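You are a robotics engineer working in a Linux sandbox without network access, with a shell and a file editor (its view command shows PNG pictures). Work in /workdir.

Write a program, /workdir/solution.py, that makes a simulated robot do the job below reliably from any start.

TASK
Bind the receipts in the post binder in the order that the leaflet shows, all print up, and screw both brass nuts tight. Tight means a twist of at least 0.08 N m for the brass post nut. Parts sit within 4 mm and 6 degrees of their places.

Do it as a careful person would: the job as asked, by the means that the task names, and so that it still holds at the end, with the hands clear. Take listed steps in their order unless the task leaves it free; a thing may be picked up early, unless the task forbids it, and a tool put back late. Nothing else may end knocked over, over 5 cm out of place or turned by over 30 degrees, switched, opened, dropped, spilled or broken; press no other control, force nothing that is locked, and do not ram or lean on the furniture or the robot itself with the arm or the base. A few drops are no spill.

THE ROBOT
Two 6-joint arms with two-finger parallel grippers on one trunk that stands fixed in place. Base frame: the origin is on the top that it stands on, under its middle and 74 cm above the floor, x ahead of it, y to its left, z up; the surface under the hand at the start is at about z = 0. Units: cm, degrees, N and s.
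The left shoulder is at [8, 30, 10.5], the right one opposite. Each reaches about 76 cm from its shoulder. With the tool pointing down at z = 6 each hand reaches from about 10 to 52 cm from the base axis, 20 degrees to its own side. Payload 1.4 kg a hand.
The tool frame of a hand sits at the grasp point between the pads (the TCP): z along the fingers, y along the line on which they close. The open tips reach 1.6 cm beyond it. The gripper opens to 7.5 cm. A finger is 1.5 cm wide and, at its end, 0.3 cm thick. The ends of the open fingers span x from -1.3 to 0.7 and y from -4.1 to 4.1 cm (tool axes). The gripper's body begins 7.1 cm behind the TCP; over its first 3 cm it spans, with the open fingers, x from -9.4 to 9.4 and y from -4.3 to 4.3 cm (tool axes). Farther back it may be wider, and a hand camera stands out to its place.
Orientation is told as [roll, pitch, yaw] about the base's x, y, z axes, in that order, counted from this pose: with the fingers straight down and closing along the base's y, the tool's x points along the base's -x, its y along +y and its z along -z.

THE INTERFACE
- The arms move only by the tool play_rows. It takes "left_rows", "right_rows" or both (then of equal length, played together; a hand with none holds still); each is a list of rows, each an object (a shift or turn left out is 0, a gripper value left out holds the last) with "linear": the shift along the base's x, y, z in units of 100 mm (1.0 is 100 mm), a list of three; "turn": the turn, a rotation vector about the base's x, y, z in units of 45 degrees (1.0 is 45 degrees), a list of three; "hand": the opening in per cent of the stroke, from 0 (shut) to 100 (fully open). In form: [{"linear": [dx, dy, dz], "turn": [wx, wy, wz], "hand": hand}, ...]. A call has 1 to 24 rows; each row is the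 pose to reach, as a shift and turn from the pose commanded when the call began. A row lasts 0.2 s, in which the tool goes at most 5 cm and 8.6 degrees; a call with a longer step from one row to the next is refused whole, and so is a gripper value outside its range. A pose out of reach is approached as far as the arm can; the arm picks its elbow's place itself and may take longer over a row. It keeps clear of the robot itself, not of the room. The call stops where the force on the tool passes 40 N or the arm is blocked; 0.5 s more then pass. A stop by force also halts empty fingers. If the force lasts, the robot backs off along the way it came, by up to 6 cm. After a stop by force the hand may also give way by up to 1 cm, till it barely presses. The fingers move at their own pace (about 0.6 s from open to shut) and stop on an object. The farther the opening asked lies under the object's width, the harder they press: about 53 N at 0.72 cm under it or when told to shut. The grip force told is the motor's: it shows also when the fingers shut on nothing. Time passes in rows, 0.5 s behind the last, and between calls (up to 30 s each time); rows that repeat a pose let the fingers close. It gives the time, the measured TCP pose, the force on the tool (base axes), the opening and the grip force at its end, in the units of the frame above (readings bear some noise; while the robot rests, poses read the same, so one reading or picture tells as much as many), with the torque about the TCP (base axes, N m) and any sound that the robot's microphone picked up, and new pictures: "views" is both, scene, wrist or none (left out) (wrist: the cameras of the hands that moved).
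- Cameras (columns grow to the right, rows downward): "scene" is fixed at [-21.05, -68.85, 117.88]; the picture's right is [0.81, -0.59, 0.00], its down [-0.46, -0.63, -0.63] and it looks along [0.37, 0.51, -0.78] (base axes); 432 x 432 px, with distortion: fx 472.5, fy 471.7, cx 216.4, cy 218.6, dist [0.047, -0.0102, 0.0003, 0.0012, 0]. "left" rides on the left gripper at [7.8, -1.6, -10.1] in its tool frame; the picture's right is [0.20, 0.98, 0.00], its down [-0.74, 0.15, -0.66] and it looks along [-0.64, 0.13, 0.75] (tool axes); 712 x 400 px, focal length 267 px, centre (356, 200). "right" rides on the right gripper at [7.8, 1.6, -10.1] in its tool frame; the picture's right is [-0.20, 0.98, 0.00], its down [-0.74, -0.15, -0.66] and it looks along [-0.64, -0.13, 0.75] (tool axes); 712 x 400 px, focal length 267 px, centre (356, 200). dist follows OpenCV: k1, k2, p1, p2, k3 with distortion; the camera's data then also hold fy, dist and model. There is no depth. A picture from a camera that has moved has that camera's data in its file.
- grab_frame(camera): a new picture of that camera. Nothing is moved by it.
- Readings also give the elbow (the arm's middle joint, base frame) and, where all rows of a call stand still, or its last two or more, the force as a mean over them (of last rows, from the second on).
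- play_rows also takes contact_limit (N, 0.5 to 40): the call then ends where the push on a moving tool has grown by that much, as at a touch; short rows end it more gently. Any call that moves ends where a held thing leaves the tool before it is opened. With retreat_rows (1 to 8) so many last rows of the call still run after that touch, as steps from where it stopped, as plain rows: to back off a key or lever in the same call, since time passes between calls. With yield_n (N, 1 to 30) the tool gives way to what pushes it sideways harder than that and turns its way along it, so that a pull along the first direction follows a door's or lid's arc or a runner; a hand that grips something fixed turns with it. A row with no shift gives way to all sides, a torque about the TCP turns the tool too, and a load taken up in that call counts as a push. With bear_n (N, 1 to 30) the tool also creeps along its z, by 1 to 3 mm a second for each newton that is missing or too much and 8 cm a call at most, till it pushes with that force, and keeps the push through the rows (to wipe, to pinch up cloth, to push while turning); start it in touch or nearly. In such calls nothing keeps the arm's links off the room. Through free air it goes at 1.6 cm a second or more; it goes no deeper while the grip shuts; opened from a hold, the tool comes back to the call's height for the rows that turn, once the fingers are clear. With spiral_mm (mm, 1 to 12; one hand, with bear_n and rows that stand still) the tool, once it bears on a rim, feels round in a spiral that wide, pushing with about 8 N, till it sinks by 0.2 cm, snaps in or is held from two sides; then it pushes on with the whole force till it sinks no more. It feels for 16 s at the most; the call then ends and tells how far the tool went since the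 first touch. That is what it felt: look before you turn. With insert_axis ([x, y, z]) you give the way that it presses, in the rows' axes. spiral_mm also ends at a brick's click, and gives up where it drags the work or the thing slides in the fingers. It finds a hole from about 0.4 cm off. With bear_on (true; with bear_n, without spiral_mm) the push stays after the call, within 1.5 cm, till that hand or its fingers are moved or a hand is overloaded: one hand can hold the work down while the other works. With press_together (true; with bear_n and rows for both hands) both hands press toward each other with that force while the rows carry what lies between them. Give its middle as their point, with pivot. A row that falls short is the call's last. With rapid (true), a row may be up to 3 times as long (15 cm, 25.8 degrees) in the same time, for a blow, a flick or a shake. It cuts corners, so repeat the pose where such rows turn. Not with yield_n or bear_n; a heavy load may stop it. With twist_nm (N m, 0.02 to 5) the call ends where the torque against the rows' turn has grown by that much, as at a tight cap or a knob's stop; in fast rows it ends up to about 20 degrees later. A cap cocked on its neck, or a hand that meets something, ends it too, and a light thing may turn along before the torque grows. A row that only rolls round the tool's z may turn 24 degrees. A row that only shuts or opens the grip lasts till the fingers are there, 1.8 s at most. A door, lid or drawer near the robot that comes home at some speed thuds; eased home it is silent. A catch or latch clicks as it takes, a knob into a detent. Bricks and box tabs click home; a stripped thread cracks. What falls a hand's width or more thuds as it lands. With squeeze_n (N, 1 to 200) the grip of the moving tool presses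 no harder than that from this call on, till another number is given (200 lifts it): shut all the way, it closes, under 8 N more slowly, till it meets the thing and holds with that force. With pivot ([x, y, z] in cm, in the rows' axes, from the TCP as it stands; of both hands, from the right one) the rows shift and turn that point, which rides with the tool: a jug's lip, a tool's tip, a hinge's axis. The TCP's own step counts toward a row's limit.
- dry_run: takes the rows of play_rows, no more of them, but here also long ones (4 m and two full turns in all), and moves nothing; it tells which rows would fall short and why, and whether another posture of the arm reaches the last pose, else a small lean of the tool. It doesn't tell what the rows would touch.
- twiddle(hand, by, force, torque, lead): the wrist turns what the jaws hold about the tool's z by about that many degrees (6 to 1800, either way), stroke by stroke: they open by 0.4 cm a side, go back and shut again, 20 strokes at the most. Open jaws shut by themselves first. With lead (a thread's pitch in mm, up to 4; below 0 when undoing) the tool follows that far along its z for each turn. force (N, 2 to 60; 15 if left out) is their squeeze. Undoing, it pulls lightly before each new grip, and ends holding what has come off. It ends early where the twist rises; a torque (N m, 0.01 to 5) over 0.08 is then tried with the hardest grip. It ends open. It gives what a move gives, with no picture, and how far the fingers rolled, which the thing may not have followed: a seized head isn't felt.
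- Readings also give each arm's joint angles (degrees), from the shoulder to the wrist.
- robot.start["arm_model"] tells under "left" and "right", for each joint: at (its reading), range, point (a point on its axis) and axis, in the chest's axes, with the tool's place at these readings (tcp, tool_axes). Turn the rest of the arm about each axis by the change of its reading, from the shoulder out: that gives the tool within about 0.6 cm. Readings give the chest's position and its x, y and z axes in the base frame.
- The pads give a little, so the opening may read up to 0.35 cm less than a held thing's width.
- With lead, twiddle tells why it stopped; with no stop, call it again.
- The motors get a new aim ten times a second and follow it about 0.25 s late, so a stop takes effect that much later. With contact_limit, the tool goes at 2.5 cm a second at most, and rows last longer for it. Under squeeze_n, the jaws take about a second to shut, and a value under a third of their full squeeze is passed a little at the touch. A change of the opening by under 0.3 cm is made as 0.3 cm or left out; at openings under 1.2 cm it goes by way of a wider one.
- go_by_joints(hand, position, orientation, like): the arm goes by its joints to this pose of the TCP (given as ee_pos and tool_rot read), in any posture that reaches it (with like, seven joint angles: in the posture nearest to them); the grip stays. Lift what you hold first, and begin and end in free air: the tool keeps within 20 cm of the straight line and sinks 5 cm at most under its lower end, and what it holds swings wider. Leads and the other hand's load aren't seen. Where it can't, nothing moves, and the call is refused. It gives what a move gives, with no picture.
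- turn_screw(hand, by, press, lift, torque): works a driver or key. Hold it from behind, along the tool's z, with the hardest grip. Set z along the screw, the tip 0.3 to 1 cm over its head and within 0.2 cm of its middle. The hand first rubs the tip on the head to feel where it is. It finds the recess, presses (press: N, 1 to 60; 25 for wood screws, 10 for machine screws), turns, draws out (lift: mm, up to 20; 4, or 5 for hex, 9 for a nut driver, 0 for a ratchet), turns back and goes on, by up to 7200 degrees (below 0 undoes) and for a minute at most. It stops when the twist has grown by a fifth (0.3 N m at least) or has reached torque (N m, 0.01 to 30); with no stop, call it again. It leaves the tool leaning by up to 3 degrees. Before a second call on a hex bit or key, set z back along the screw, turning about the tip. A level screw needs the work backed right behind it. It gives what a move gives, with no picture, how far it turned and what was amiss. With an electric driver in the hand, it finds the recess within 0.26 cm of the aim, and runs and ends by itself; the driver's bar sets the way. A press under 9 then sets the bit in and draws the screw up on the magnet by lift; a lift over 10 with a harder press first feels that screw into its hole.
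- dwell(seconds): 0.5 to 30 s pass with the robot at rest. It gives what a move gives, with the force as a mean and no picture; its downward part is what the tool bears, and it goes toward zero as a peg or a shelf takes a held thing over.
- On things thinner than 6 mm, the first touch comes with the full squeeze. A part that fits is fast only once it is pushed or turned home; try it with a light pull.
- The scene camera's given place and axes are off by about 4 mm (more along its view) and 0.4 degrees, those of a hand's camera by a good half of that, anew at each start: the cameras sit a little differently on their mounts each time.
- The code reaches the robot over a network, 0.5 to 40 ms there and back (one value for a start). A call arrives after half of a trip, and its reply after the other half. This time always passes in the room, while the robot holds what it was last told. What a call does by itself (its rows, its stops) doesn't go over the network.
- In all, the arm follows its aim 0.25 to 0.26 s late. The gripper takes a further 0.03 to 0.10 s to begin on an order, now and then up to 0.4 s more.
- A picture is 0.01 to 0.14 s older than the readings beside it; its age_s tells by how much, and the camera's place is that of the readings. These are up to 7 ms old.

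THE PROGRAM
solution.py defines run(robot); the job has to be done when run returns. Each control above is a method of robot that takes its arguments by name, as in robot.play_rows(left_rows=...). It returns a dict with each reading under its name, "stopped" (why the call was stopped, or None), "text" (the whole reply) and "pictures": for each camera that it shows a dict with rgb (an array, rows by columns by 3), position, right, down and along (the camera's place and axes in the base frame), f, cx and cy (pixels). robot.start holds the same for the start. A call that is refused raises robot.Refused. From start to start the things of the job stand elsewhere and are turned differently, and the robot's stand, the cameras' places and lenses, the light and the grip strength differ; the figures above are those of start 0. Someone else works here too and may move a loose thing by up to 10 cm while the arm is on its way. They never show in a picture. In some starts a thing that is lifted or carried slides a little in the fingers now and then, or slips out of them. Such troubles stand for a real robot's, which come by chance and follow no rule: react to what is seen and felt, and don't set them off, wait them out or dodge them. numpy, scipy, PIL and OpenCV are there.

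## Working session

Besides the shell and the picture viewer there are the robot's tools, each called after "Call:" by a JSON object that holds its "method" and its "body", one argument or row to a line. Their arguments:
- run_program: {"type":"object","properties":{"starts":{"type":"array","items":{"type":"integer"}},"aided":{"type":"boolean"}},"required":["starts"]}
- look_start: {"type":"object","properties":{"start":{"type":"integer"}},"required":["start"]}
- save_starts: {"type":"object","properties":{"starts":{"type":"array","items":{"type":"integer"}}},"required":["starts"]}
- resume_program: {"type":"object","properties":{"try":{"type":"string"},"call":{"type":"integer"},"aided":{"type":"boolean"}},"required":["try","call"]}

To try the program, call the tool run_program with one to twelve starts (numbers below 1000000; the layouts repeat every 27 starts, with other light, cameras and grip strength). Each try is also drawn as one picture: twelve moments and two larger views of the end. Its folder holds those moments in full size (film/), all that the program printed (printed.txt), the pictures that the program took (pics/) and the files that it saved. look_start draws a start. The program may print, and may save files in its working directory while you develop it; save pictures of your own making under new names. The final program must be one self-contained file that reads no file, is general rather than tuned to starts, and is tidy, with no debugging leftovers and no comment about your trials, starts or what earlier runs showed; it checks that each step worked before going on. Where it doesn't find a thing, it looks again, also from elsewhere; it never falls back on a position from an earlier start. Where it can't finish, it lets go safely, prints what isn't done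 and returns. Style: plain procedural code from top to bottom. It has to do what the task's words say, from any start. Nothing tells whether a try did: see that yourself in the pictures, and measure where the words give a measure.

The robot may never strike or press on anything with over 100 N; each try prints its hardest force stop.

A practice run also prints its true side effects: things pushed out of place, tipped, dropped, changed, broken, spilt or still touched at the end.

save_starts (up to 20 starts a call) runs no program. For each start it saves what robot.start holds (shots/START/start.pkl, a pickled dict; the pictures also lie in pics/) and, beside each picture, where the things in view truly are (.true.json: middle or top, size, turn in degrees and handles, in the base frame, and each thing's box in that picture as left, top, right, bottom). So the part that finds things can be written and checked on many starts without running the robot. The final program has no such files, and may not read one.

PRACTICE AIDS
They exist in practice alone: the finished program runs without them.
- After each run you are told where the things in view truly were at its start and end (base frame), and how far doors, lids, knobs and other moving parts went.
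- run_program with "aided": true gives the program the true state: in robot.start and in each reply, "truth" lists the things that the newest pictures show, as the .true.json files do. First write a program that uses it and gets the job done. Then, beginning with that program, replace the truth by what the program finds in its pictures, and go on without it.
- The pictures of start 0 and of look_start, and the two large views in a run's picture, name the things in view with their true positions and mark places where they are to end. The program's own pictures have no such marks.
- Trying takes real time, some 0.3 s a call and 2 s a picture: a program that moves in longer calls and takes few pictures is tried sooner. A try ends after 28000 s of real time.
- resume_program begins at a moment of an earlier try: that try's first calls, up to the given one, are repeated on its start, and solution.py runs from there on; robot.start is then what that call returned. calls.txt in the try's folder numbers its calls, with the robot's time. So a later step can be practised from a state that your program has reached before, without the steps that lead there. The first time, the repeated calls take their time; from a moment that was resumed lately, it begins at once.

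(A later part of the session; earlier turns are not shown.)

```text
green card - the binder is out of reach
green card - the binder is out of reach
green card - the binder is out of reach
green card - the binder is out of reach
green card - the binder is out of reach
green card - the binder is out of reach
green card - the binder is out of reach
green card - the binder is out of reach
green card - the binder is out of reach
green card - the binder is out of reach
green card - the binder is out of reach
Not done: green card is not on the posts; green bundle is not on the posts; orange card is not on the posts; orange bundle is not on the posts; blue card is not on the posts; blue bundle is not on the posts; red card is not on the posts; red bundle is not on the posts; yellow card is not on the posts; yellow bundle is not on the posts; cover is not on the posts; strip is not on the posts; first nut is not on the posts; second nut is not on the posts

start 71: the program crashed; ended at 1669 s after 771 calls; force stops 1, the hardest at 40 N; side effects: rb nut1 is still touched; picture: runs/031_start71/film.png
truly, at the start (base frame, cm): green tab card middle [15.0, 68.5, 1.4], turned 17.0 degrees; green banded receipt bundle middle [18.6, 39.2, 0.5], turned -170.0 degrees; orange tab card middle [46.8, 62.3, 1.4], turned 1.0 degrees; orange banded receipt bundle middle [19.6, 14.5, 0.5], turned 178.0 degrees; blue tab card middle [20.0, 52.1, 1.4], turned 17.0 degrees; blue banded receipt bundle middle [28.2, -0.2, 0.5], turned 24.0 degrees; red tab card middle [47.0, 53.7, 1.4], turned 1.0 degrees; red banded receipt bundle middle [18.8, 30.0, 0.5], turned -8.0 degrees; yellow tab card middle [17.5, 60.3, 1.4], turned 17.0 degrees; yellow banded receipt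 bundle middle [42.9, 21.0, 0.5], turned -170.0 degrees; binder front cover middle [45.9, 70.8, 1.6], turned 1.0 degrees; steel clamp strip middle [43.5, 41.6, 1.6], turned -98.0 degrees; brass post nut middle [42.4, 13.8, 0.7], turned 30.0 degrees; brass post nut middle [53.1, -1.5, 0.7], turned 66.0 degrees; card rest middle [16.8, 60.1, 0.7], turned -73.0 degrees; blue gear middle [33.5, -23.0, 0.9], turned -90.0 degrees
truly, at the end (base frame, cm): green tab card middle [32.3, 37.3, 0.8], turned -90.0 degrees; green banded receipt bundle middle [32.2, 37.9, 1.3], turned -90.0 degrees; orange tab card middle [32.3, 37.4, 1.9], turned -90.0 degrees; orange banded receipt bundle middle [32.2, 38.0, 2.4], turned -91.0 degrees; blue tab card middle [32.2, 37.4, 3.0], turned -91.0 degrees; blue banded receipt bundle middle [32.2, 38.1, 3.5], turned -91.0 degrees; red tab card middle [32.2, 37.2, 4.0], turned -90.0 degrees; red banded receipt bundle middle [32.2, 37.9, 4.6], turned -90.0 degrees; yellow tab card middle [32.2, 37.3, 5.1], turned -90.0 degrees; yellow banded receipt bundle middle [32.2, 37.9, 5.7], turned -90.0 degrees; binder front cover middle [32.2, 37.9, 6.4], turned -91.0 degrees; steel clamp strip middle [34.0, 38.0, 6.9], turned -90.0 degrees; brass post nut middle [34.0, 42.0, 8.0], turned 60.0 degrees; brass post nut middle [33.9, 34.0, 8.1], turned -92.0 degrees; binder back board middle [32.2, 37.4, 4.1], turned -90.0 degrees; black gear middle [25.5, -23.0, 1.0], turned -90.0 degrees
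green card - the holes do not find the studs
orange card - the fingers do not get down beside it
red bundle - the fingers do not get down beside it
red bundle - the fingers do not get down beside it
red bundle - another grip is needed
red bundle - the fingers do not get down beside it
cover - a move was stopped
Traceback (most recent call last):
  File "solution.py", line 1735, in run
    try: _run(Spy(robot))
         ~~~~^^^^^^^^^^^^
  File "solution.py", line 1653, in run
    attempt(tighten if name in bound else bind, name)
    ~~~~~~~^^^^^^^^^^^^^^^^^^^^^^^^^^^^^^^^^^^^^^^^^^
  File "solution.py", line 1623, in attempt
    step(*arguments)
    ~~~~^^^^^^^^^^^^
  File "solution.py", line 1579, in tighten
    set_fingers(hand, 5.0)
    ~~~~~~~~~~~^^^^^^^^^^^
  File "solution.py", line 257, in set_fingers
    play(hand, [backward(hand, arms[hand]["aim"])], opening, squeeze_n=squeeze)
    ~~~~^^^^^^^^^^^^^^^^^^^^^^^^^^^^^^^^^^^^^^^^^^^^^^^^^^^^^^^^^^^^^^^^^^^^^^^
  File "solution.py", line 181, in play
    reply = room["robot"].play_rows(**{hand + "_rows": rows}, **options)
  File "solution.py", line 1684, in call
    if time.time() - T0 > LIMIT: raise Enough()
                                 ^^^^^^^^^^^^^^
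<run_path>.Enough

start 77: the program ran to its end; ended at 634 s after 333 calls; force stops 0; side effects: none; picture: runs/031_start77/film.png
truly, at the start (base frame, cm): green tab card middle [16.9, 11.6, 1.4], turned 10.0 degrees; green banded receipt bundle middle [54.0, -64.3, 0.5], turned 140.0 degrees; orange tab card middle [47.1, 2.7, 1.4], turned -1.0 degrees; orange banded receipt bundle middle [26.6, -43.5, 0.5], turned 7.0 degrees; blue tab card middle [19.9, -5.3, 1.4], turned 10.0 degrees; blue banded receipt bundle middle [35.3, -57.0, 0.5], turned -12.0 degrees; red tab card middle [46.9, -5.9, 1.4], turned -1.0 degrees; red banded receipt bundle middle [16.3, -21.5, 0.5], turned 7.0 degrees; yellow tab card middle [18.4, 3.2, 1.4], turned 10.0 degrees; yellow banded receipt bundle middle [44.4, -40.9, 0.5], turned -61.0 degrees; binder front cover middle [46.5, 11.3, 1.6], turned -1.0 degrees; steel clamp strip middle [49.3, -23.6, 1.6], turned -92.0 degrees; brass post nut middle [7.7, -53.6, 0.7], turned -84.0 degrees; brass post nut middle [46.0, -53.6, 0.7], turned -131.0 degrees; small stamp wheel middle [45.0, 30.5, 1.5], turned -70.0 degrees; small blue stamp middle [30.5, 33.5, 2.9], turned -90.0 degrees
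truly, at the end (base frame, cm): green tab card middle [32.4, -22.6, 0.8], turned -89.0 degrees; green banded receipt bundle middle [32.5, -22.0, 1.3], turned -90.0 degrees; orange tab card middle [32.4, -22.7, 1.9], turned -90.0 degrees; orange banded receipt bundle middle [26.6, -43.5, 0.5], turned 7.0 degrees; blue tab card middle [19.9, -5.3, 1.4], turned 10.0 degrees; blue banded receipt bundle middle [35.3, -57.0, 0.5], turned -12.0 degrees; red tab card middle [46.9, -5.9, 1.4], turned -1.0 degrees; red banded receipt bundle middle [16.3, -21.5, 0.5], turned 7.0 degrees; yellow tab card middle [18.4, 3.2, 1.4], turned 10.0 degrees; yellow banded receipt bundle middle [44.4, -40.9, 0.5], turned -61.0 degrees; binder front cover middle [46.5, 11.3, 1.6], turned -1.0 degrees; steel clamp strip middle [49.3, -23.6, 1.6], turned -92.0 degrees; brass post nut middle [7.7, -53.6, 0.7], turned -84.0 degrees; brass post nut middle [46.0, -53.6, 0.7], turned -131.0 degrees; small orange stamp middle [23.0, 33.5, 2.9], turned -90.0 degrees; small blue stamp middle [30.5, 33.5, 2.9], turned -90.0 degrees
orange card - another grip is needed
orange bundle - it is not where it was
orange bundle - it is not where it was
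orange bundle - it is not where it was
orange bundle - it is not where it was
orange bundle - it is not where it was
orange bundle - it is not where it was
orange bundle - it is not where it was
orange bundle - it is not where it was
orange bundle - it is not where it was
orange bundle - it is not where it was
orange bundle - it is not where it was
orange bundle - it is not where it was
Not done: orange bundle is not on the posts; blue card is not on the posts; blue bundle is not on the posts; red card is not on the posts; red bundle is not on the posts; yellow card is not on the posts; yellow bundle is not on the posts; cover is not on the posts; strip is not on the posts; first nut is not on the posts; second nut is not on the posts

start 55: the program ran to its end; ended at 428 s after 198 calls; force stops 0; side effects: none; picture: runs/031_start55/film.png
truly, at the start (base frame, cm): green tab card middle [24.7, 29.6, 1.4], turned -8.0 degrees; green banded receipt bundle middle [41.0, -37.0, 0.5], turned 155.0 degrees; orange tab card middle [47.2, 21.8, 1.4], turned 0.0 degrees; orange banded receipt bundle middle [26.2, -25.8, 0.5], turned 9.0 degrees; blue tab card middle [22.2, 12.6, 1.4], turned -8.0 degrees; blue banded receipt bundle middle [22.1, -37.8, 0.5], turned -173.0 degrees; red tab card middle [47.2, 13.2, 1.4], turned 0.0 degrees; red banded receipt bundle middle [16.6, -10.9, 0.5], turned 36.0 degrees; yellow tab card middle [23.4, 21.1, 1.4], turned -8.0 degrees; yellow banded receipt bundle middle [47.8, -21.2, 0.5], turned 96.0 degrees; binder front cover middle [46.5, 30.4, 1.6], turned 0.0 degrees; steel clamp strip middle [42.1, -4.8, 1.6], turned -91.0 degrees; brass post nut middle [56.2, -33.6, 0.7], turned 38.0 degrees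; brass post nut middle [50.9, -8.8, 0.7], turned -77.0 degrees; card rest middle [46.5, 21.8, 0.7], turned -90.0 degrees; small red stamp middle [30.5, 46.5, 2.9], turned -83.0 degrees
truly, at the end (base frame, cm): green tab card middle [17.8, 4.4, 0.1], turned -1.0 degrees; green banded receipt bundle middle [41.0, -37.0, 0.5], turned 155.0 degrees; orange tab card middle [47.2, 21.8, 1.4], turned 0.0 degrees; orange banded receipt bundle middle [26.2, -25.8, 0.5], turned 9.0 degrees; blue tab card middle [22.3, 12.7, 1.4], turned -8.0 degrees; blue banded receipt bundle middle [22.1, -37.8, 0.5], turned -173.0 degrees; red tab card middle [47.2, 13.2, 1.4], turned 0.0 degrees; red banded receipt bundle middle [16.6, -10.9, 0.5], turned 36.0 degrees; yellow tab card middle [23.5, 21.2, 1.4], turned -8.0 degrees; yellow banded receipt bundle middle [47.8, -21.2, 0.5], turned 96.0 degrees; binder front cover middle [46.5, 30.4, 1.6], turned 0.0 degrees; steel clamp strip middle [42.1, -4.8, 1.6], turned -91.0 degrees; brass post nut middle [56.2, -33.6, 0.7], turned 38.0 degrees; brass post nut middle [50.9, -8.8, 0.7], turned -77.0 degrees; small black stamp middle [23.0, 46.5, 2.9], turned -83.0 degrees; small orange stamp middle [23.0, 53.5, 2.9], turned -90.0 degrees
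green card - the fingers do not get down beside it
green card - the fingers do not get down beside it
green card - the fingers do not get down beside it
green card - the fingers do not get down beside it
green card - the fingers do not get down beside it
green card - the fingers do not get down beside it
green card - the fingers do not get down beside it
green card - the fingers do not get down beside it
green card - the fingers do not get down beside it
green card - the fingers do not get down beside it
green card - the fingers do not get down beside it
Not done: green card is not on the posts; green bundle is not on the posts; orange card is not on the posts; orange bundle is not on the posts; blue card is not on the posts; blue bundle is not on the posts; red card is not on the posts; red bundle is not on the posts; yellow card is not on the posts; yellow bundle is not on the posts; cover is not on the posts; strip is not on the posts; first nut is not on the posts; second nut is not on the posts

start 56: the program ran to its end; ended at 513 s after 323 calls; force stops 0; side effects: none; picture: runs/031_start56/film.png
truly, at the start (base frame, cm): green tab card middle [20.1, 23.1, 1.4], turned 29.0 degrees; green banded receipt bundle middle [42.7, -39.0, 0.5], turned 3.0 degrees; orange tab card middle [46.0, 10.5, 1.4], turned -1.0 degrees; orange banded receipt bundle middle [18.0, -45.5, 0.5], turned 64.0 degrees; blue tab card middle [28.5, 8.1, 1.4], turned 29.0 degrees; blue banded receipt bundle middle [45.1, -54.8, 0.5], turned -67.0 degrees; red tab card middle [45.9, 1.9, 1.4], turned -1.0 degrees; red banded receipt bundle middle [24.6, -28.2, 0.5], turned 175.0 degrees; yellow tab card middle [24.3, 15.6, 1.4], turned 29.0 degrees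; yellow banded receipt bundle middle [43.1, -26.6, 0.5], turned -171.0 degrees; binder front cover middle [45.4, 19.2, 1.6], turned -1.0 degrees; steel clamp strip middle [46.2, -12.7, 1.6], turned -106.0 degrees; brass post nut middle [21.9, -15.5, 0.7], turned -21.0 degrees; brass post nut middle [33.5, -53.9, 0.7], turned 148.0 degrees; small red stamp middle [30.5, 36.5, 2.9], turned -83.0 degrees; small stamp wheel middle [45.0, 40.5, 1.5], turned -70.0 degrees
truly, at the end (base frame, cm): green tab card middle [36.5, 30.1, 0.1], turned 1.0 degrees; green banded receipt bundle middle [42.7, -39.0, 0.5], turned 3.0 degrees; orange tab card middle [46.0, 10.5, 1.4], turned -1.0 degrees; orange banded receipt bundle middle [18.0, -45.5, 0.5], turned 64.0 degrees; blue tab card middle [28.5, 8.1, 1.4], turned 29.0 degrees; blue banded receipt bundle middle [45.1, -54.8, 0.5], turned -67.0 degrees; red tab card middle [45.9, 1.9, 1.4], turned -1.0 degrees; red banded receipt bundle middle [24.6, -28.2, 0.5], turned 175.0 degrees; yellow tab card middle [24.3, 15.6, 1.4], turned 29.0 degrees; yellow banded receipt bundle middle [43.1, -26.6, 0.5], turned -171.0 degrees; binder front cover middle [45.4, 19.2, 1.6], turned -1.0 degrees; steel clamp strip middle [46.2, -12.7, 1.6], turned -106.0 degrees; brass post nut middle [21.9, -15.5, 0.7], turned -21.0 degrees; brass post nut middle [33.5, -53.9, 0.7], turned 148.0 degrees; small green stamp middle [23.0, 50.5, 2.9], turned -97.0 degrees; small orange stamp middle [23.0, 43.5, 2.9], turned -90.0 degrees
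green card - the binder is not to be seen
green card - the binder is not to be seen
green card - the binder is not to be seen
green card - the binder is not to be seen
green card - the binder is not to be seen
green card - the binder is not to be seen
green card - the binder is not to be seen
green card - the binder is not to be seen
green card - the binder is not to be seen
green card - the binder is not to be seen
green card - the binder is not to be seen
Not done: green card is not on the posts; green bundle is not on the posts; orange card is not on the posts; orange bundle is not on the posts; blue card is not on the posts; blue bundle is not on the posts; red card is not on the posts; red bundle is not on the posts; yellow card is not on the posts; yellow bundle is not on the posts; cover is not on the posts; strip is not on the posts; first nut is not on the posts; second nut is not on the posts

start 57: the program crashed; ended at 3106 s after 1468 calls; force stops 1, the hardest at 40 N; side effects: none; picture: runs/031_start57/film.png
truly, at the start (base frame, cm): green tab card middle [21.7, 40.7, 1.4], turned -1.0 degrees; green banded receipt bundle middle [45.0, -14.8, 0.5], turned -4.0 degrees; orange tab card middle [46.5, 35.9, 1.4], turned -2.0 degrees; orange banded receipt bundle middle [17.3, -9.5, 0.5], turned -25.0 degrees; blue tab card middle [21.5, 23.5, 1.4], turned -1.0 degrees; blue banded receipt bundle middle [39.7, -29.4, 0.5], turned -108.0 degrees; red tab card middle [46.1, 27.3, 1.4], turned -2.0 degrees; red banded receipt bundle middle [54.6, -33.2, 0.5], turned -116.0 degrees; yellow tab card middle [21.6, 32.1, 1.4], turned -1.0 degrees; yellow banded receipt bundle middle [46.5, -7.2, 0.5], turned 0.0 degrees;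 binder front cover middle [46.1, 44.5, 1.6], turned -2.0 degrees; steel clamp strip middle [43.1, 4.1, 1.6], turned -110.0 degrees; brass post nut middle [22.2, -31.1, 0.7], turned -83.0 degrees; card rest middle [45.8, 35.9, 0.7], turned -92.0 degrees; card rest middle [20.9, 32.1, 0.7], turned -91.0 degrees; binder back board middle [32.5, 7.4, 4.1], turned -90.0 degrees
truly, at the end (base frame, cm): green tab card middle [32.4, 7.2, 0.8], turned -91.0 degrees; green banded receipt bundle middle [32.4, 8.0, 1.3], turned -91.0 degrees; orange banded receipt bundle middle [32.4, 8.1, 2.4], turned -90.0 degrees; blue tab card middle [32.4, 7.4, 3.0], turned -90.0 degrees; blue banded receipt bundle middle [32.5, 7.9, 3.5], turned -91.0 degrees; red tab card middle [32.4, 7.4, 4.0], turned -91.0 degrees; red banded receipt bundle middle [32.5, 8.0, 4.6], turned -91.0 degrees; yellow tab card middle [32.5, 7.4, 5.1], turned -91.0 degrees; yellow banded receipt bundle middle [32.5, 8.1, 5.7], turned -91.0 degrees; binder front cover middle [32.4, 8.0, 6.4], turned -91.0 degrees; steel clamp strip middle [34.1, 8.0, 6.9], turned 89.0 degrees; brass post nut middle [34.2, 12.0, 8.0], turned 160.0 degrees; brass post nut middle [40.7, -1.4, 1.0], turned -4.0 degrees; black gear middle [25.5, -53.0, 1.0], turned -90.0 degrees; card rest middle [45.8, 35.9, 0.7], turned -92.0 degrees; blue gear middle [33.5, -53.0, 0.9], turned -90.0 degrees
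cover - a move was stopped
second nut - it is not to be found
second nut - it is not to be found
second nut - it is not to be found
second nut - it is not to be found
second nut - it is not to be found
second nut - it is not to be found
second nut - it is not to be found
second nut - it is not to be found
second nut - it is not to be found
Traceback (most recent call last):
  File "solution.py", line 1735, in run
    try: _run(Spy(robot))
         ~~~~^^^^^^^^^^^^
  File "solution.py", line 1653, in run
    attempt(tighten if name in bound else bind, name)
    ~~~~~~~^^^^^^^^^^^^^^^^^^^^^^^^^^^^^^^^^^^^^^^^^^
  File "solution.py", line 1623, in attempt
    step(*arguments)
    ~~~~^^^^^^^^^^^^
  File "solution.py", line 1496, in bind
    survey([name])
    ~~~~~~^^^^^^^^
  File "solution.py", line 949, in survey
    take_stock(look_at(nearest_hand(visited[-1]), visited[-1]))
               ~~~~~~~^^^^^^^^^^^^^^^^^^^^^^^^^^^^^^^^^^^^^^^^
  File "solution.py", line 917, in look_at
    return look(hand)
  File "solution.py", line 1697, in look
    v = _look(hand); a = arms[hand]
  File "solution.py", line 344, in look
    return make_view(hand, room["robot"].grab_frame(camera=hand)["pictures"][hand])
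                           ~~~~~~~~~~~~~~~~~~~~~~~~^^^^^^^^^^^^^
  File "solution.py", line 1684, in call
    if time.time() - T0 > LIMIT: raise Enough()
                                 ^^^^^^^^^^^^^^
<run_path>.Enough

start 60: the program crashed; ended at 2111 s after 1014 calls; force stops 0; side effects: rb nut0 is still touched; picture: runs/031_start60/film.png
truly, at the start (base frame, cm): green tab card middle [29.1, 51.7, 1.4], turned -6.0 degrees; green banded receipt bundle middle [38.5, -18.3, 0.5], turned -9.0 degrees; orange tab card middle [47.1, 43.2, 1.4], turned 0.0 degrees; orange banded receipt bundle middle [53.9, -8.7, 0.5], turned -175.0 degrees; blue tab card middle [27.3, 34.6, 1.4], turned -6.0 degrees; blue banded receipt bundle middle [11.8, -11.8, 0.5], turned 100.0 degrees; red tab card middle [47.0, 34.6, 1.4], turned 0.0 degrees; red banded receipt bundle middle [14.0, 4.6, 0.5], turned 114.0 degrees; yellow tab card middle [28.2, 43.2, 1.4], turned -6.0 degrees; yellow banded receipt bundle middle [44.7, 3.6, 0.5], turned -176.0 degrees; binder front cover middle [46.4, 51.8, 1.6], turned 0.0 degrees; steel clamp strip middle [41.7, 14.3, 1.6], turned -72.0 degrees; brass post nut middle [59.1, -15.9, 0.7], turned -170.0 degrees; brass post nut middle [30.5, -5.5, 0.7], turned -70.0 degrees; binder back board middle [32.5, 17.4, 4.1], turned -90.0 degrees; bar rest middle [41.7, 14.3, 0.7], turned -72.0 degrees
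truly, at the end (base frame, cm): green tab card middle [32.3, 16.9, 0.8], turned -94.0 degrees; green banded receipt bundle middle [32.4, 17.7, 1.3], turned -94.0 degrees; orange tab card middle [32.4, 17.0, 1.9], turned -94.0 degrees; orange banded receipt bundle middle [32.3, 17.7, 2.4], turned -94.0 degrees; blue tab card middle [32.3, 17.0, 3.0], turned -94.0 degrees; blue banded receipt bundle middle [32.4, 17.6, 3.5], turned -94.0 degrees; red tab card middle [32.3, 16.9, 4.0], turned -94.0 degrees; red banded receipt bundle middle [32.4, 17.7, 4.6], turned -94.0 degrees; yellow tab card middle [32.3, 17.0, 5.1], turned -94.0 degrees; yellow banded receipt bundle middle [32.3, 17.7, 5.7], turned -94.0 degrees; binder front cover middle [32.4, 17.7, 6.4], turned -94.0 degrees; steel clamp strip middle [34.0, 17.6, 6.9], turned -94.0 degrees; brass post nut middle [33.8, 13.6, 8.3], turned -127.0 degrees; brass post nut middle [34.4, 21.6, 8.0], turned 176.0 degrees; binder back board middle [32.4, 17.1, 4.1], turned -94.0 degrees; bar rest middle [41.8, 14.3, 0.7], turned -72.0 degrees
green card - the binder is not to be seen
green card - the holes do not find the studs
green card - the binder is not to be seen
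green card - it went down beside the posts
green card - the holes do not find the studs
blue bundle - it went down beside the posts
first nut - the binder is not to be seen
first nut - the binder is not to be seen
first nut - it is not to be found
second nut - the holes do not find the studs
Traceback (most recent call last):
  File "solution.py", line 1735, in run
    try: _run(Spy(robot))
         ~~~~^^^^^^^^^^^^
  File "solution.py", line 1653, in run
    attempt(tighten if name in bound else bind, name)
    ~~~~~~~^^^^^^^^^^^^^^^^^^^^^^^^^^^^^^^^^^^^^^^^^^
  File "solution.py", line 1623, in attempt
    step(*arguments)
    ~~~~^^^^^^^^^^^^
  File "solution.py", line 1576, in tighten
    follow(hand, stroke, twist_nm=twist)
    ~~~~~~^^^^^^^^^^^^^^^^^^^^^^^^^^^^^^
  File "solution.py", line 198, in follow
    return play(hand, commands + commands[-1:], opening, **options)
  File "solution.py", line 181, in play
    reply = room["robot"].play_rows(**{hand + "_rows": rows}, **options)
  File "solution.py", line 1684, in call
    if time.time() - T0 > LIMIT: raise Enough()
                                 ^^^^^^^^^^^^^^
<run_path>.Enough

start 63: the program crashed; ended at 1519 s after 671 calls; force stops 0; side effects: rb nut1 is still touched; picture: runs/031_start63/film.png
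truly, at the start (base frame, cm): green tab card middle [22.5, 39.4, 1.4], turned -4.0 degrees; green banded receipt bundle middle [40.3, -12.0, 0.5], turned -158.0 degrees; orange tab card middle [47.2, 31.8, 1.4], turned 0.0 degrees; orange banded receipt bundle middle [17.0, -16.5, 0.5], turned 11.0 degrees; blue tab card middle [21.5, 22.3, 1.4], turned -4.0 degrees; blue banded receipt bundle middle [54.9, -33.2, 0.5], turned -33.0 degrees; red tab card middle [47.2, 23.2, 1.4], turned 0.0 degrees; red banded receipt bundle middle [19.5, -0.6, 0.5], turned 88.0 degrees; yellow tab card middle [22.0, 30.9, 1.4], turned -4.0 degrees; yellow banded receipt bundle middle [21.5, -34.7, 0.5], turned -66.0 degrees; binder front cover middle [46.5, 40.4, 1.6], turned 0.0 degrees; steel clamp strip middle [47.3, 3.6, 1.6], turned -91.0 degrees; brass post nut middle [40.3, 4.0, 0.7], turned -48.0 degrees; brass post nut middle [45.8, -22.2, 0.7], turned 69.0 degrees; card rest middle [46.5, 31.8, 0.7], turned -90.0 degrees; card rest middle [21.3, 30.9, 0.7], turned -94.0 degrees
truly, at the end (base frame, cm): green tab card middle [32.4, 7.3, 0.8], turned -93.0 degrees; green banded receipt bundle middle [32.4, 7.9, 1.3], turned -93.0 degrees; orange tab card middle [32.5, 7.2, 1.9], turned -93.0 degrees; orange banded receipt bundle middle [32.4, 8.0, 2.4], turned -93.0 degrees; blue tab card middle [32.4, 7.2, 3.0], turned -93.0 degrees; blue banded receipt bundle middle [32.5, 8.0, 3.5], turned -93.0 degrees; red tab card middle [32.4, 7.3, 4.0], turned -93.0 degrees; red banded receipt bundle middle [32.5, 8.0, 4.6], turned -93.0 degrees; yellow tab card middle [32.5, 7.3, 5.1], turned -93.0 degrees; yellow banded receipt bundle middle [32.5, 8.0, 5.7], turned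 -93.0 degrees; binder front cover middle [32.5, 8.0, 6.4], turned -93.0 degrees; steel clamp strip middle [34.2, 7.9, 6.9], turned -93.0 degrees; brass post nut middle [34.4, 11.9, 8.0], turned 20.0 degrees; brass post nut middle [33.9, 3.9, 8.1], turned -2.0 degrees; binder back board middle [32.4, 7.4, 4.1], turned -93.0 degrees; bar rest middle [47.3, 3.6, 0.7], turned -91.0 degrees
yellow card - another grip is needed
Traceback (most recent call last):
  File "solution.py", line 1735, in run
    try: _run(Spy(robot))
         ~~~~^^^^^^^^^^^^
  File "solution.py", line 1653, in run
    attempt(tighten if name in bound else bind, name)
    ~~~~~~~^^^^^^^^^^^^^^^^^^^^^^^^^^^^^^^^^^^^^^^^^^
  File "solution.py", line 1623, in attempt
    step(*arguments)
    ~~~~^^^^^^^^^^^^
  File "solution.py", line 1576, in tighten
    follow(hand, stroke, twist_nm=twist)
    ~~~~~~^^^^^^^^^^^^^^^^^^^^^^^^^^^^^^
  File "solution.py", line 198, in follow
    return play(hand, commands + commands[-1:], opening, **options)
  File "solution.py", line 181, in play
    reply = room["robot"].play_rows(**{hand + "_rows": rows}, **options)
  File "solution.py", line 1684, in call
    if time.time() - T0 > LIMIT: raise Enough()
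                                 ^^^^^^^^^^^^^^
<run_path>.Enough

start 78: the program crashed; ended at 1763 s after 798 calls; force stops 0; side effects: rb nut0 is still touched; picture: runs/031_start78/film.png
truly, at the start (base frame, cm): green tab card middle [20.6, 37.3, 1.4], turned -8.0 degrees; green banded receipt bundle middle [50.8, -19.7, 0.5], turned 172.0 degrees; orange tab card middle [47.2, 31.8, 1.4], turned 0.0 degrees; orange banded receipt bundle middle [35.9, -10.6, 0.5], turned 51.0 degrees; blue tab card middle [18.1, 20.3, 1.4], turned -8.0 degrees; blue banded receipt bundle middle [23.3, -32.3, 0.5], turned 130.0 degrees; red tab card middle [47.2, 23.2, 1.4], turned 0.0 degrees; red banded receipt bundle middle [15.1, -1.0, 0.5], turned 102.0 degrees; yellow tab card middle [19.4, 28.8, 1.4], turned -8.0 degrees; yellow banded receipt bundle middle [53.2, -32.8, 0.5], turned -162.0 degrees; binder front cover middle [46.5, 40.4, 1.6], turned 0.0 degrees; steel clamp strip middle [50.4, 10.5, 1.6], turned -82.0 degrees; brass post nut middle [19.2, -19.2, 0.7], turned 153.0 degrees; brass post nut middle [40.9, -35.7, 0.7], turned 130.0 degrees; card rest middle [46.5, 31.8, 0.7], turned -90.0 degrees; card rest middle [18.7, 28.9, 0.7], turned -98.0 degrees
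truly, at the end (base frame, cm): green tab card middle [32.7, 7.2, 0.8], turned -95.0 degrees; green banded receipt bundle middle [32.7, 7.9, 1.3], turned -95.0 degrees; orange tab card middle [32.8, 7.3, 1.9], turned -95.0 degrees; orange banded receipt bundle middle [32.7, 8.1, 2.4], turned -96.0 degrees; blue tab card middle [32.7, 7.2, 3.0], turned -96.0 degrees; blue banded receipt bundle middle [32.8, 7.9, 3.5], turned -96.0 degrees; red tab card middle [32.8, 7.3, 4.0], turned -95.0 degrees; red banded receipt bundle middle [32.8, 8.0, 4.6], turned -95.0 degrees; yellow tab card middle [32.8, 7.3, 5.1], turned -95.0 degrees; yellow banded receipt bundle middle [32.8, 7.9, 5.7], turned -95.0 degrees; binder front cover middle [32.8, 8.0, 6.4], turned -95.0 degrees; steel clamp strip middle [34.5, 7.8, 6.9], turned -96.0 degrees; brass post nut middle [34.1, 3.8, 8.1], turned 41.0 degrees; brass post nut middle [34.8, 11.8, 8.0], turned -129.0 degrees; binder back board middle [32.7, 7.4, 4.1], turned -95.0 degrees; black gear middle [25.5, -53.0, 1.0], turned -90.0 degrees
red bundle - another grip is needed
strip - it went down beside the posts
second nut - the holes do not find the studs
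second nut - a move was stopped
second nut - the fingers do not get down beside it
Traceback (most recent call last):
  File "solution.py", line 1735, in run
    try: _run(Spy(robot))
         ~~~~^^^^^^^^^^^^
  File "solution.py", line 1653, in run
    attempt(tighten if name in bound else bind, name)
    ~~~~~~~^^^^^^^^^^^^^^^^^^^^^^^^^^^^^^^^^^^^^^^^^^
  File "solution.py", line 1623, in attempt
    step(*arguments)
    ~~~~^^^^^^^^^^^^
  File "solution.py", line 1579, in tighten
    set_fingers(hand, 5.0)
    ~~~~~~~~~~~^^^^^^^^^^^
  File "solution.py", line 257, in set_fingers
    play(hand, [backward(hand, arms[hand]["aim"])], opening, squeeze_n=squeeze)
    ~~~~^^^^^^^^^^^^^^^^^^^^^^^^^^^^^^^^^^^^^^^^^^^^^^^^^^^^^^^^^^^^^^^^^^^^^^^
  File "solution.py", line 181, in play
    reply = room["robot"].play_rows(**{hand + "_rows": rows}, **options)
  File "solution.py", line 1684, in call
    if time.time() - T0 > LIMIT: raise Enough()
                                 ^^^^^^^^^^^^^^
<run_path>.Enough
```

```bash
cd /workdir; wc -l src/*.py; cat src/a_core.py
```

```text
  257 src/a_core.py
  390 src/b_vision.py
  129 src/c_find.py
  318 src/d_plan.py
  565 src/e_task.py
 1659 total
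"""Binds the receipts in the post binder.  Units: cm, degrees, N.  Poses are 4 x 4 matrices."""
import itertools

import cv2
import numpy as np
from scipy.spatial.transform import Rotation

# ---------------------------------------------------------------- the robot

SIDE = {"left": 1, "right": -1}
DOWN = np.diag([-1.0, 1.0, -1.0, 1.0])
LIMITS = np.array([[-148, 173], [-88, 118], [2, 175], [-88, 88], [2, 178], [-118, 118]], float)
LAG = np.array([0.3, 1.0, 1.0, 0.8, 0.85, 0.9])  # how far friction keeps a joint behind its command
SLACK = np.array([0.25, 0.08, 0.08, 0.15, 0.3, 0.2])  # play between a motor and its link
RUN_UP = np.array([1.0, 1.5, 2.0, -2.1, 2.5, 2.0])  # joint steps that together lower the tool about straight
FINGER_END = 1.6
FINGER_MIDDLE = -0.2

arms = {}
room = {}


class Trouble(Exception):
    """A step did not work."""


# ---------------------------------------------------------------- geometry

def shift(x=0.0, y=0.0, z=0.0):
    pose = np.eye(4)
    pose[:3, 3] = x, y, z
    return pose


def turn(x=0.0, y=0.0, z=0.0):
    pose = np.eye(4)
    pose[:3, :3] = cv2.Rodrigues(np.radians([x, y, z]))[0]
    return pose


def nudge(step):
    return shift(*step[:3]) @ turn(*step[3:])


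def turn_of(pose):
    return Rotation.from_matrix(pose[:3, :3]).as_rotvec(degrees=True)


def yaw_of(pose):
    return np.degrees(np.arctan2(pose[1, 0], pose[0, 0]))


def wrap(angle):
    return (angle + 180) % 360 - 180


def inverse(pose):
    return np.linalg.inv(pose)


def carry(pose, points):
    return np.asarray(points) @ pose[:3, :3].T + pose[:3, 3]


def carry_each(poses, points):
    return np.asarray(points) @ poses[..., :3, :3].swapaxes(-1, -2) + poses[..., None, :3, 3]


def apart(first, second):
    """How far two poses are from each other, seen from above."""
    return np.linalg.norm((first - second)[..., :2, 3], axis=-1)


def lying(x, y, z, yaw):
    return shift(x, y, z) @ turn(z=yaw)


def levelled(pose, z):
    return lying(pose[0, 3], pose[1, 3], z, yaw_of(pose))


def slopes(function, at, step=1e-3):
    """The value of a vector function and its Jacobian."""
    value = function(at)
    return value, np.stack([(function(at + step * unit) - value) / step for unit in np.eye(len(at))], axis=-1)


# ---------------------------------------------------------------- kinematics

def links(hand, q):
    """The frames of the elbow, the wrist's pitch joint and the tool."""
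    side = SIDE[hand]
    elbow = shift(6, 30 * side, 10.5) @ turn(z=-side * q[0]) @ shift(x=2) @ turn(y=q[1]) @ shift(z=26.4)
    wrist = elbow @ turn(y=q[2]) @ shift(-6, 0, 24.5) @ turn(y=q[3])
    tool = wrist @ shift(z=7.4) @ turn(x=-side * (q[4] - 90)) @ turn(z=-side * q[5]) @ shift(4.4, 0, 16.63)
    return elbow, wrist, tool


def forward(hand, q):
    return links(hand, q)[2]


def backward(hand, pose):
    """The joint angles for a tool pose, or for each of many.  Where the arm is too short, the elbow's is far past its end."""
    side = SIDE[hand]
    x, y, z = (pose[..., :3, :] @ [-4.4, 0, -16.63, 1] - [6, 30 * side, 10.5]).T
    ahead, left, up = (pose[..., row, :3].T for row in range(3))
    swing = np.arctan2(y, x)
    radial, across = ahead * np.cos(swing) + left * np.sin(swing), left * np.cos(swing) - ahead * np.sin(swing)
    sideways, pitch = np.arcsin(np.clip(-across[2], -1, 1)), np.arctan2(radial[2], up[2]) % (2 * np.pi)
    out, rise = np.hypot(x, y) - 2 - 7.4 * np.sin(pitch), z - 7.4 * np.cos(pitch)
    upper, lower = 26.4, np.hypot(6, 24.5)
    cosine = (out ** 2 + rise ** 2 - upper ** 2 - lower ** 2) / (2 * upper * lower)
    bend = np.arccos(np.clip(cosine, -1, 1)) - (cosine > 1)
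    shoulder = np.arctan2(out, rise) - np.arctan2(lower * np.sin(bend), upper + lower * cosine)
    elbow = bend + np.arctan2(6, 24.5)
    sine, cosine = np.sin(pitch), np.cos(pitch)
    roll = np.arctan2(across[0] * np.cos(sideways) + (radial[0] * sine + up[0] * cosine) * np.sin(sideways), radial[0] * cosine - up[0] * sine)
    return np.degrees([-side * swing, shoulder, elbow, pitch - shoulder - elbow, np.pi / 2 - side * sideways, -side * roll]).T


def tool_pose(hand):
    """Where the tool truly is: its readings with the offsets that the pictures have shown."""
    return forward(hand, arms[hand]["q"] + arms[hand]["offset"])


def joints_for(hand, pose):
    """The joint readings at which the tool is truly at this pose."""
    return backward(hand, pose) - arms[hand]["offset"]


def leeway(q):
    """How many degrees the joints are from their ends, and the elbow from being straight."""
    return np.minimum(np.minimum(q - LIMITS[:, 0], LIMITS[:, 1] - q).min(axis=-1), (q[..., 2] - 22) / 3)


# ---------------------------------------------------------------- moving

def read_pose(reply, hand):
    pose = shift(*reply[hand + "_ee_pos"])
    pose[:3, :3] = Rotation.from_euler("xyz", reply[hand + "_tool_rot"], degrees=True).as_matrix()
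    return pose @ DOWN


def take_readings(reply):
    for hand, arm in arms.items():
        arm["q"] = backward(hand, read_pose(reply, hand))
        arm["width"], arm["squeeze"] = reply[hand + "_gripper_width"], reply[hand + "_grasp_force"]


def start_arms(robot):
    room["robot"] = robot
    for hand, side in SIDE.items():
        mount = shift(7.81, -1.61 * side, -10.09)
        mount[:3, :3] = [[0.2030 * side, -0.7386, -0.6428], [0.9792, 0.1531 * side, 0.1332 * side], [0, -0.6565, 0.7543]]
        arms[hand] = dict(aim=read_pose(robot.start, hand), bias=np.zeros(6), offset=np.zeros(6),
                          doubt=np.eye(6) * 2.0 ** 2, mount=mount, cast=np.zeros(2), holds=None)
    take_readings(robot.start)
    for arm in arms.values():
        arm["seen_at"] = arm["q"]


def play(hand, commands, opening=None, **options):
    """Sends the joint commands as rows.  False if they were cut short."""
    arm = arms[hand]
    aims = [arm["aim"]]
    for command in commands:
        first, last = aims[-1], forward(hand, np.clip(command, LIMITS[:, 0] + 0.7, LIMITS[:, 1] - 0.7))
        way, rotation = last[:3, 3] - first[:3, 3], turn_of(last @ inverse(first))
        count = int(max(np.linalg.norm(way) / 4.9, np.linalg.norm(rotation) / 8.4)) + 1
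        for part in np.arange(1, count + 1) / count:
            aims.append(turn(*rotation * part) @ first)
            aims[-1][:3, 3] = first[:3, 3] + way * part
    for begin in range(1, len(aims), 24):
        rows = []
        for aim in aims[begin:begin + 24]:
            rows.append({"linear": ((aim - arm["aim"])[:3, 3] / 10).tolist(),
                         "turn": (turn_of(aim @ inverse(arm["aim"])) / 45).tolist()})
            if opening is not None:
                rows[-1]["hand"] = float(np.clip(opening / 7.5 * 100, 0, 100))
        reply = room["robot"].play_rows(**{hand + "_rows": rows}, **options)
        take_readings(reply)
        arm["aim"], arm["stopped by"] = aims[begin:begin + 24][-1], reply["stopped"] or ""
        if reply["stopped"] or "out of reach" in reply["text"]:
            arm["aim"] = read_pose(reply, hand)
            return False
    return True


def follow(hand, path, opening=None, **options):
    """Moves through joint readings, with each joint's command ahead by what its friction takes."""
    arm = arms[hand]
    last, push, commands = arm["q"], np.zeros(6), []
    for q in path:
        moves = np.abs(q - last) > 0.12
        push, last = np.where(moves, np.sign(q - last), push), np.where(moves, q, last)
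        commands.append(q + arm["bias"] + push * LAG)
    return play(hand, commands + commands[-1:], opening, **options)


def joint_line(hand, first, last):
    """Steps from one set of joint angles to another, slow at both ends."""
    a, b = forward(hand, first), forward(hand, last)
    size = max(np.linalg.norm((a - b)[:3, 3]) / 3.0, np.abs(last - first).max() / 5.5)
    count = int(size + min(size, 1.0)) + 1
    parts = np.arange(1, count + 1) / count
    return [first + (last - first) * part for part in (parts + parts ** 2 * (3 - 2 * parts)) / 2]


def reach(hand, pose):
    q = joints_for(hand, pose)
    if leeway(q) < -2:
        raise Trouble("a pose is out of reach")
    return q


def slide(hand, pose, opening=None, step=1.5):
    """Takes the tool straight to a pose near by."""
    first = tool_pose(hand)
    way, rotation = pose[:3, 3] - first[:3, 3], turn_of(pose @ inverse(first))
    count = int(max(np.linalg.norm(way), np.linalg.norm(rotation) / 3) / step) + 1
    path = []
    for part in np.arange(1, count + 1) / count:
        between = turn(*rotation * part) @ first
        between[:3, 3] = first[:3, 3] + way * part
        path.append(reach(hand, between))
    if not follow(hand, path, opening):
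        raise Trouble("a move was stopped")


def approach(hand, q, opening=None, learn=0.5):
    """Comes down on these joint readings with every joint going the same way as always, which takes up its play."""
    arm = arms[hand]
    lag = np.sign(RUN_UP) * LAG
    run_up = [q - RUN_UP - lag] * 3 + [q + lag - RUN_UP * left for left in (1, 0.65, 0.35, 0.15, 0, 0, 0)]
    if not play(hand, [command + arm["bias"] for command in run_up], opening):
        raise Trouble("a move was stopped")
    arm["bias"] = np.clip(arm["bias"] + learn * (q - arm["q"]), -1.5, 1.5)


def shoulder_turn(hand, q, depth):
    """The turn of the shoulder alone that lowers the tool by so much."""
    unit = np.eye(6)[1]
    return unit * depth / (forward(hand, q) - forward(hand, q + unit))[2, 3]


def dip(hand, depth):
    """Lowers the tool by the shoulder alone, so that the other joints stay where friction holds them."""
    arm = arms[hand]
    change = shoulder_turn(hand, arm["q"], depth)
    change += np.sign(change) * LAG
    if not play(hand, [arm["q"] + arm["bias"] + change * part for part in (0.2, 0.4, 0.6, 0.8, 1, 1)]):
        raise Trouble("a move was stopped")


def set_fingers(hand, opening, squeeze=200):
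    play(hand, [backward(hand, arms[hand]["aim"])], opening, squeeze_n=squeeze)
```

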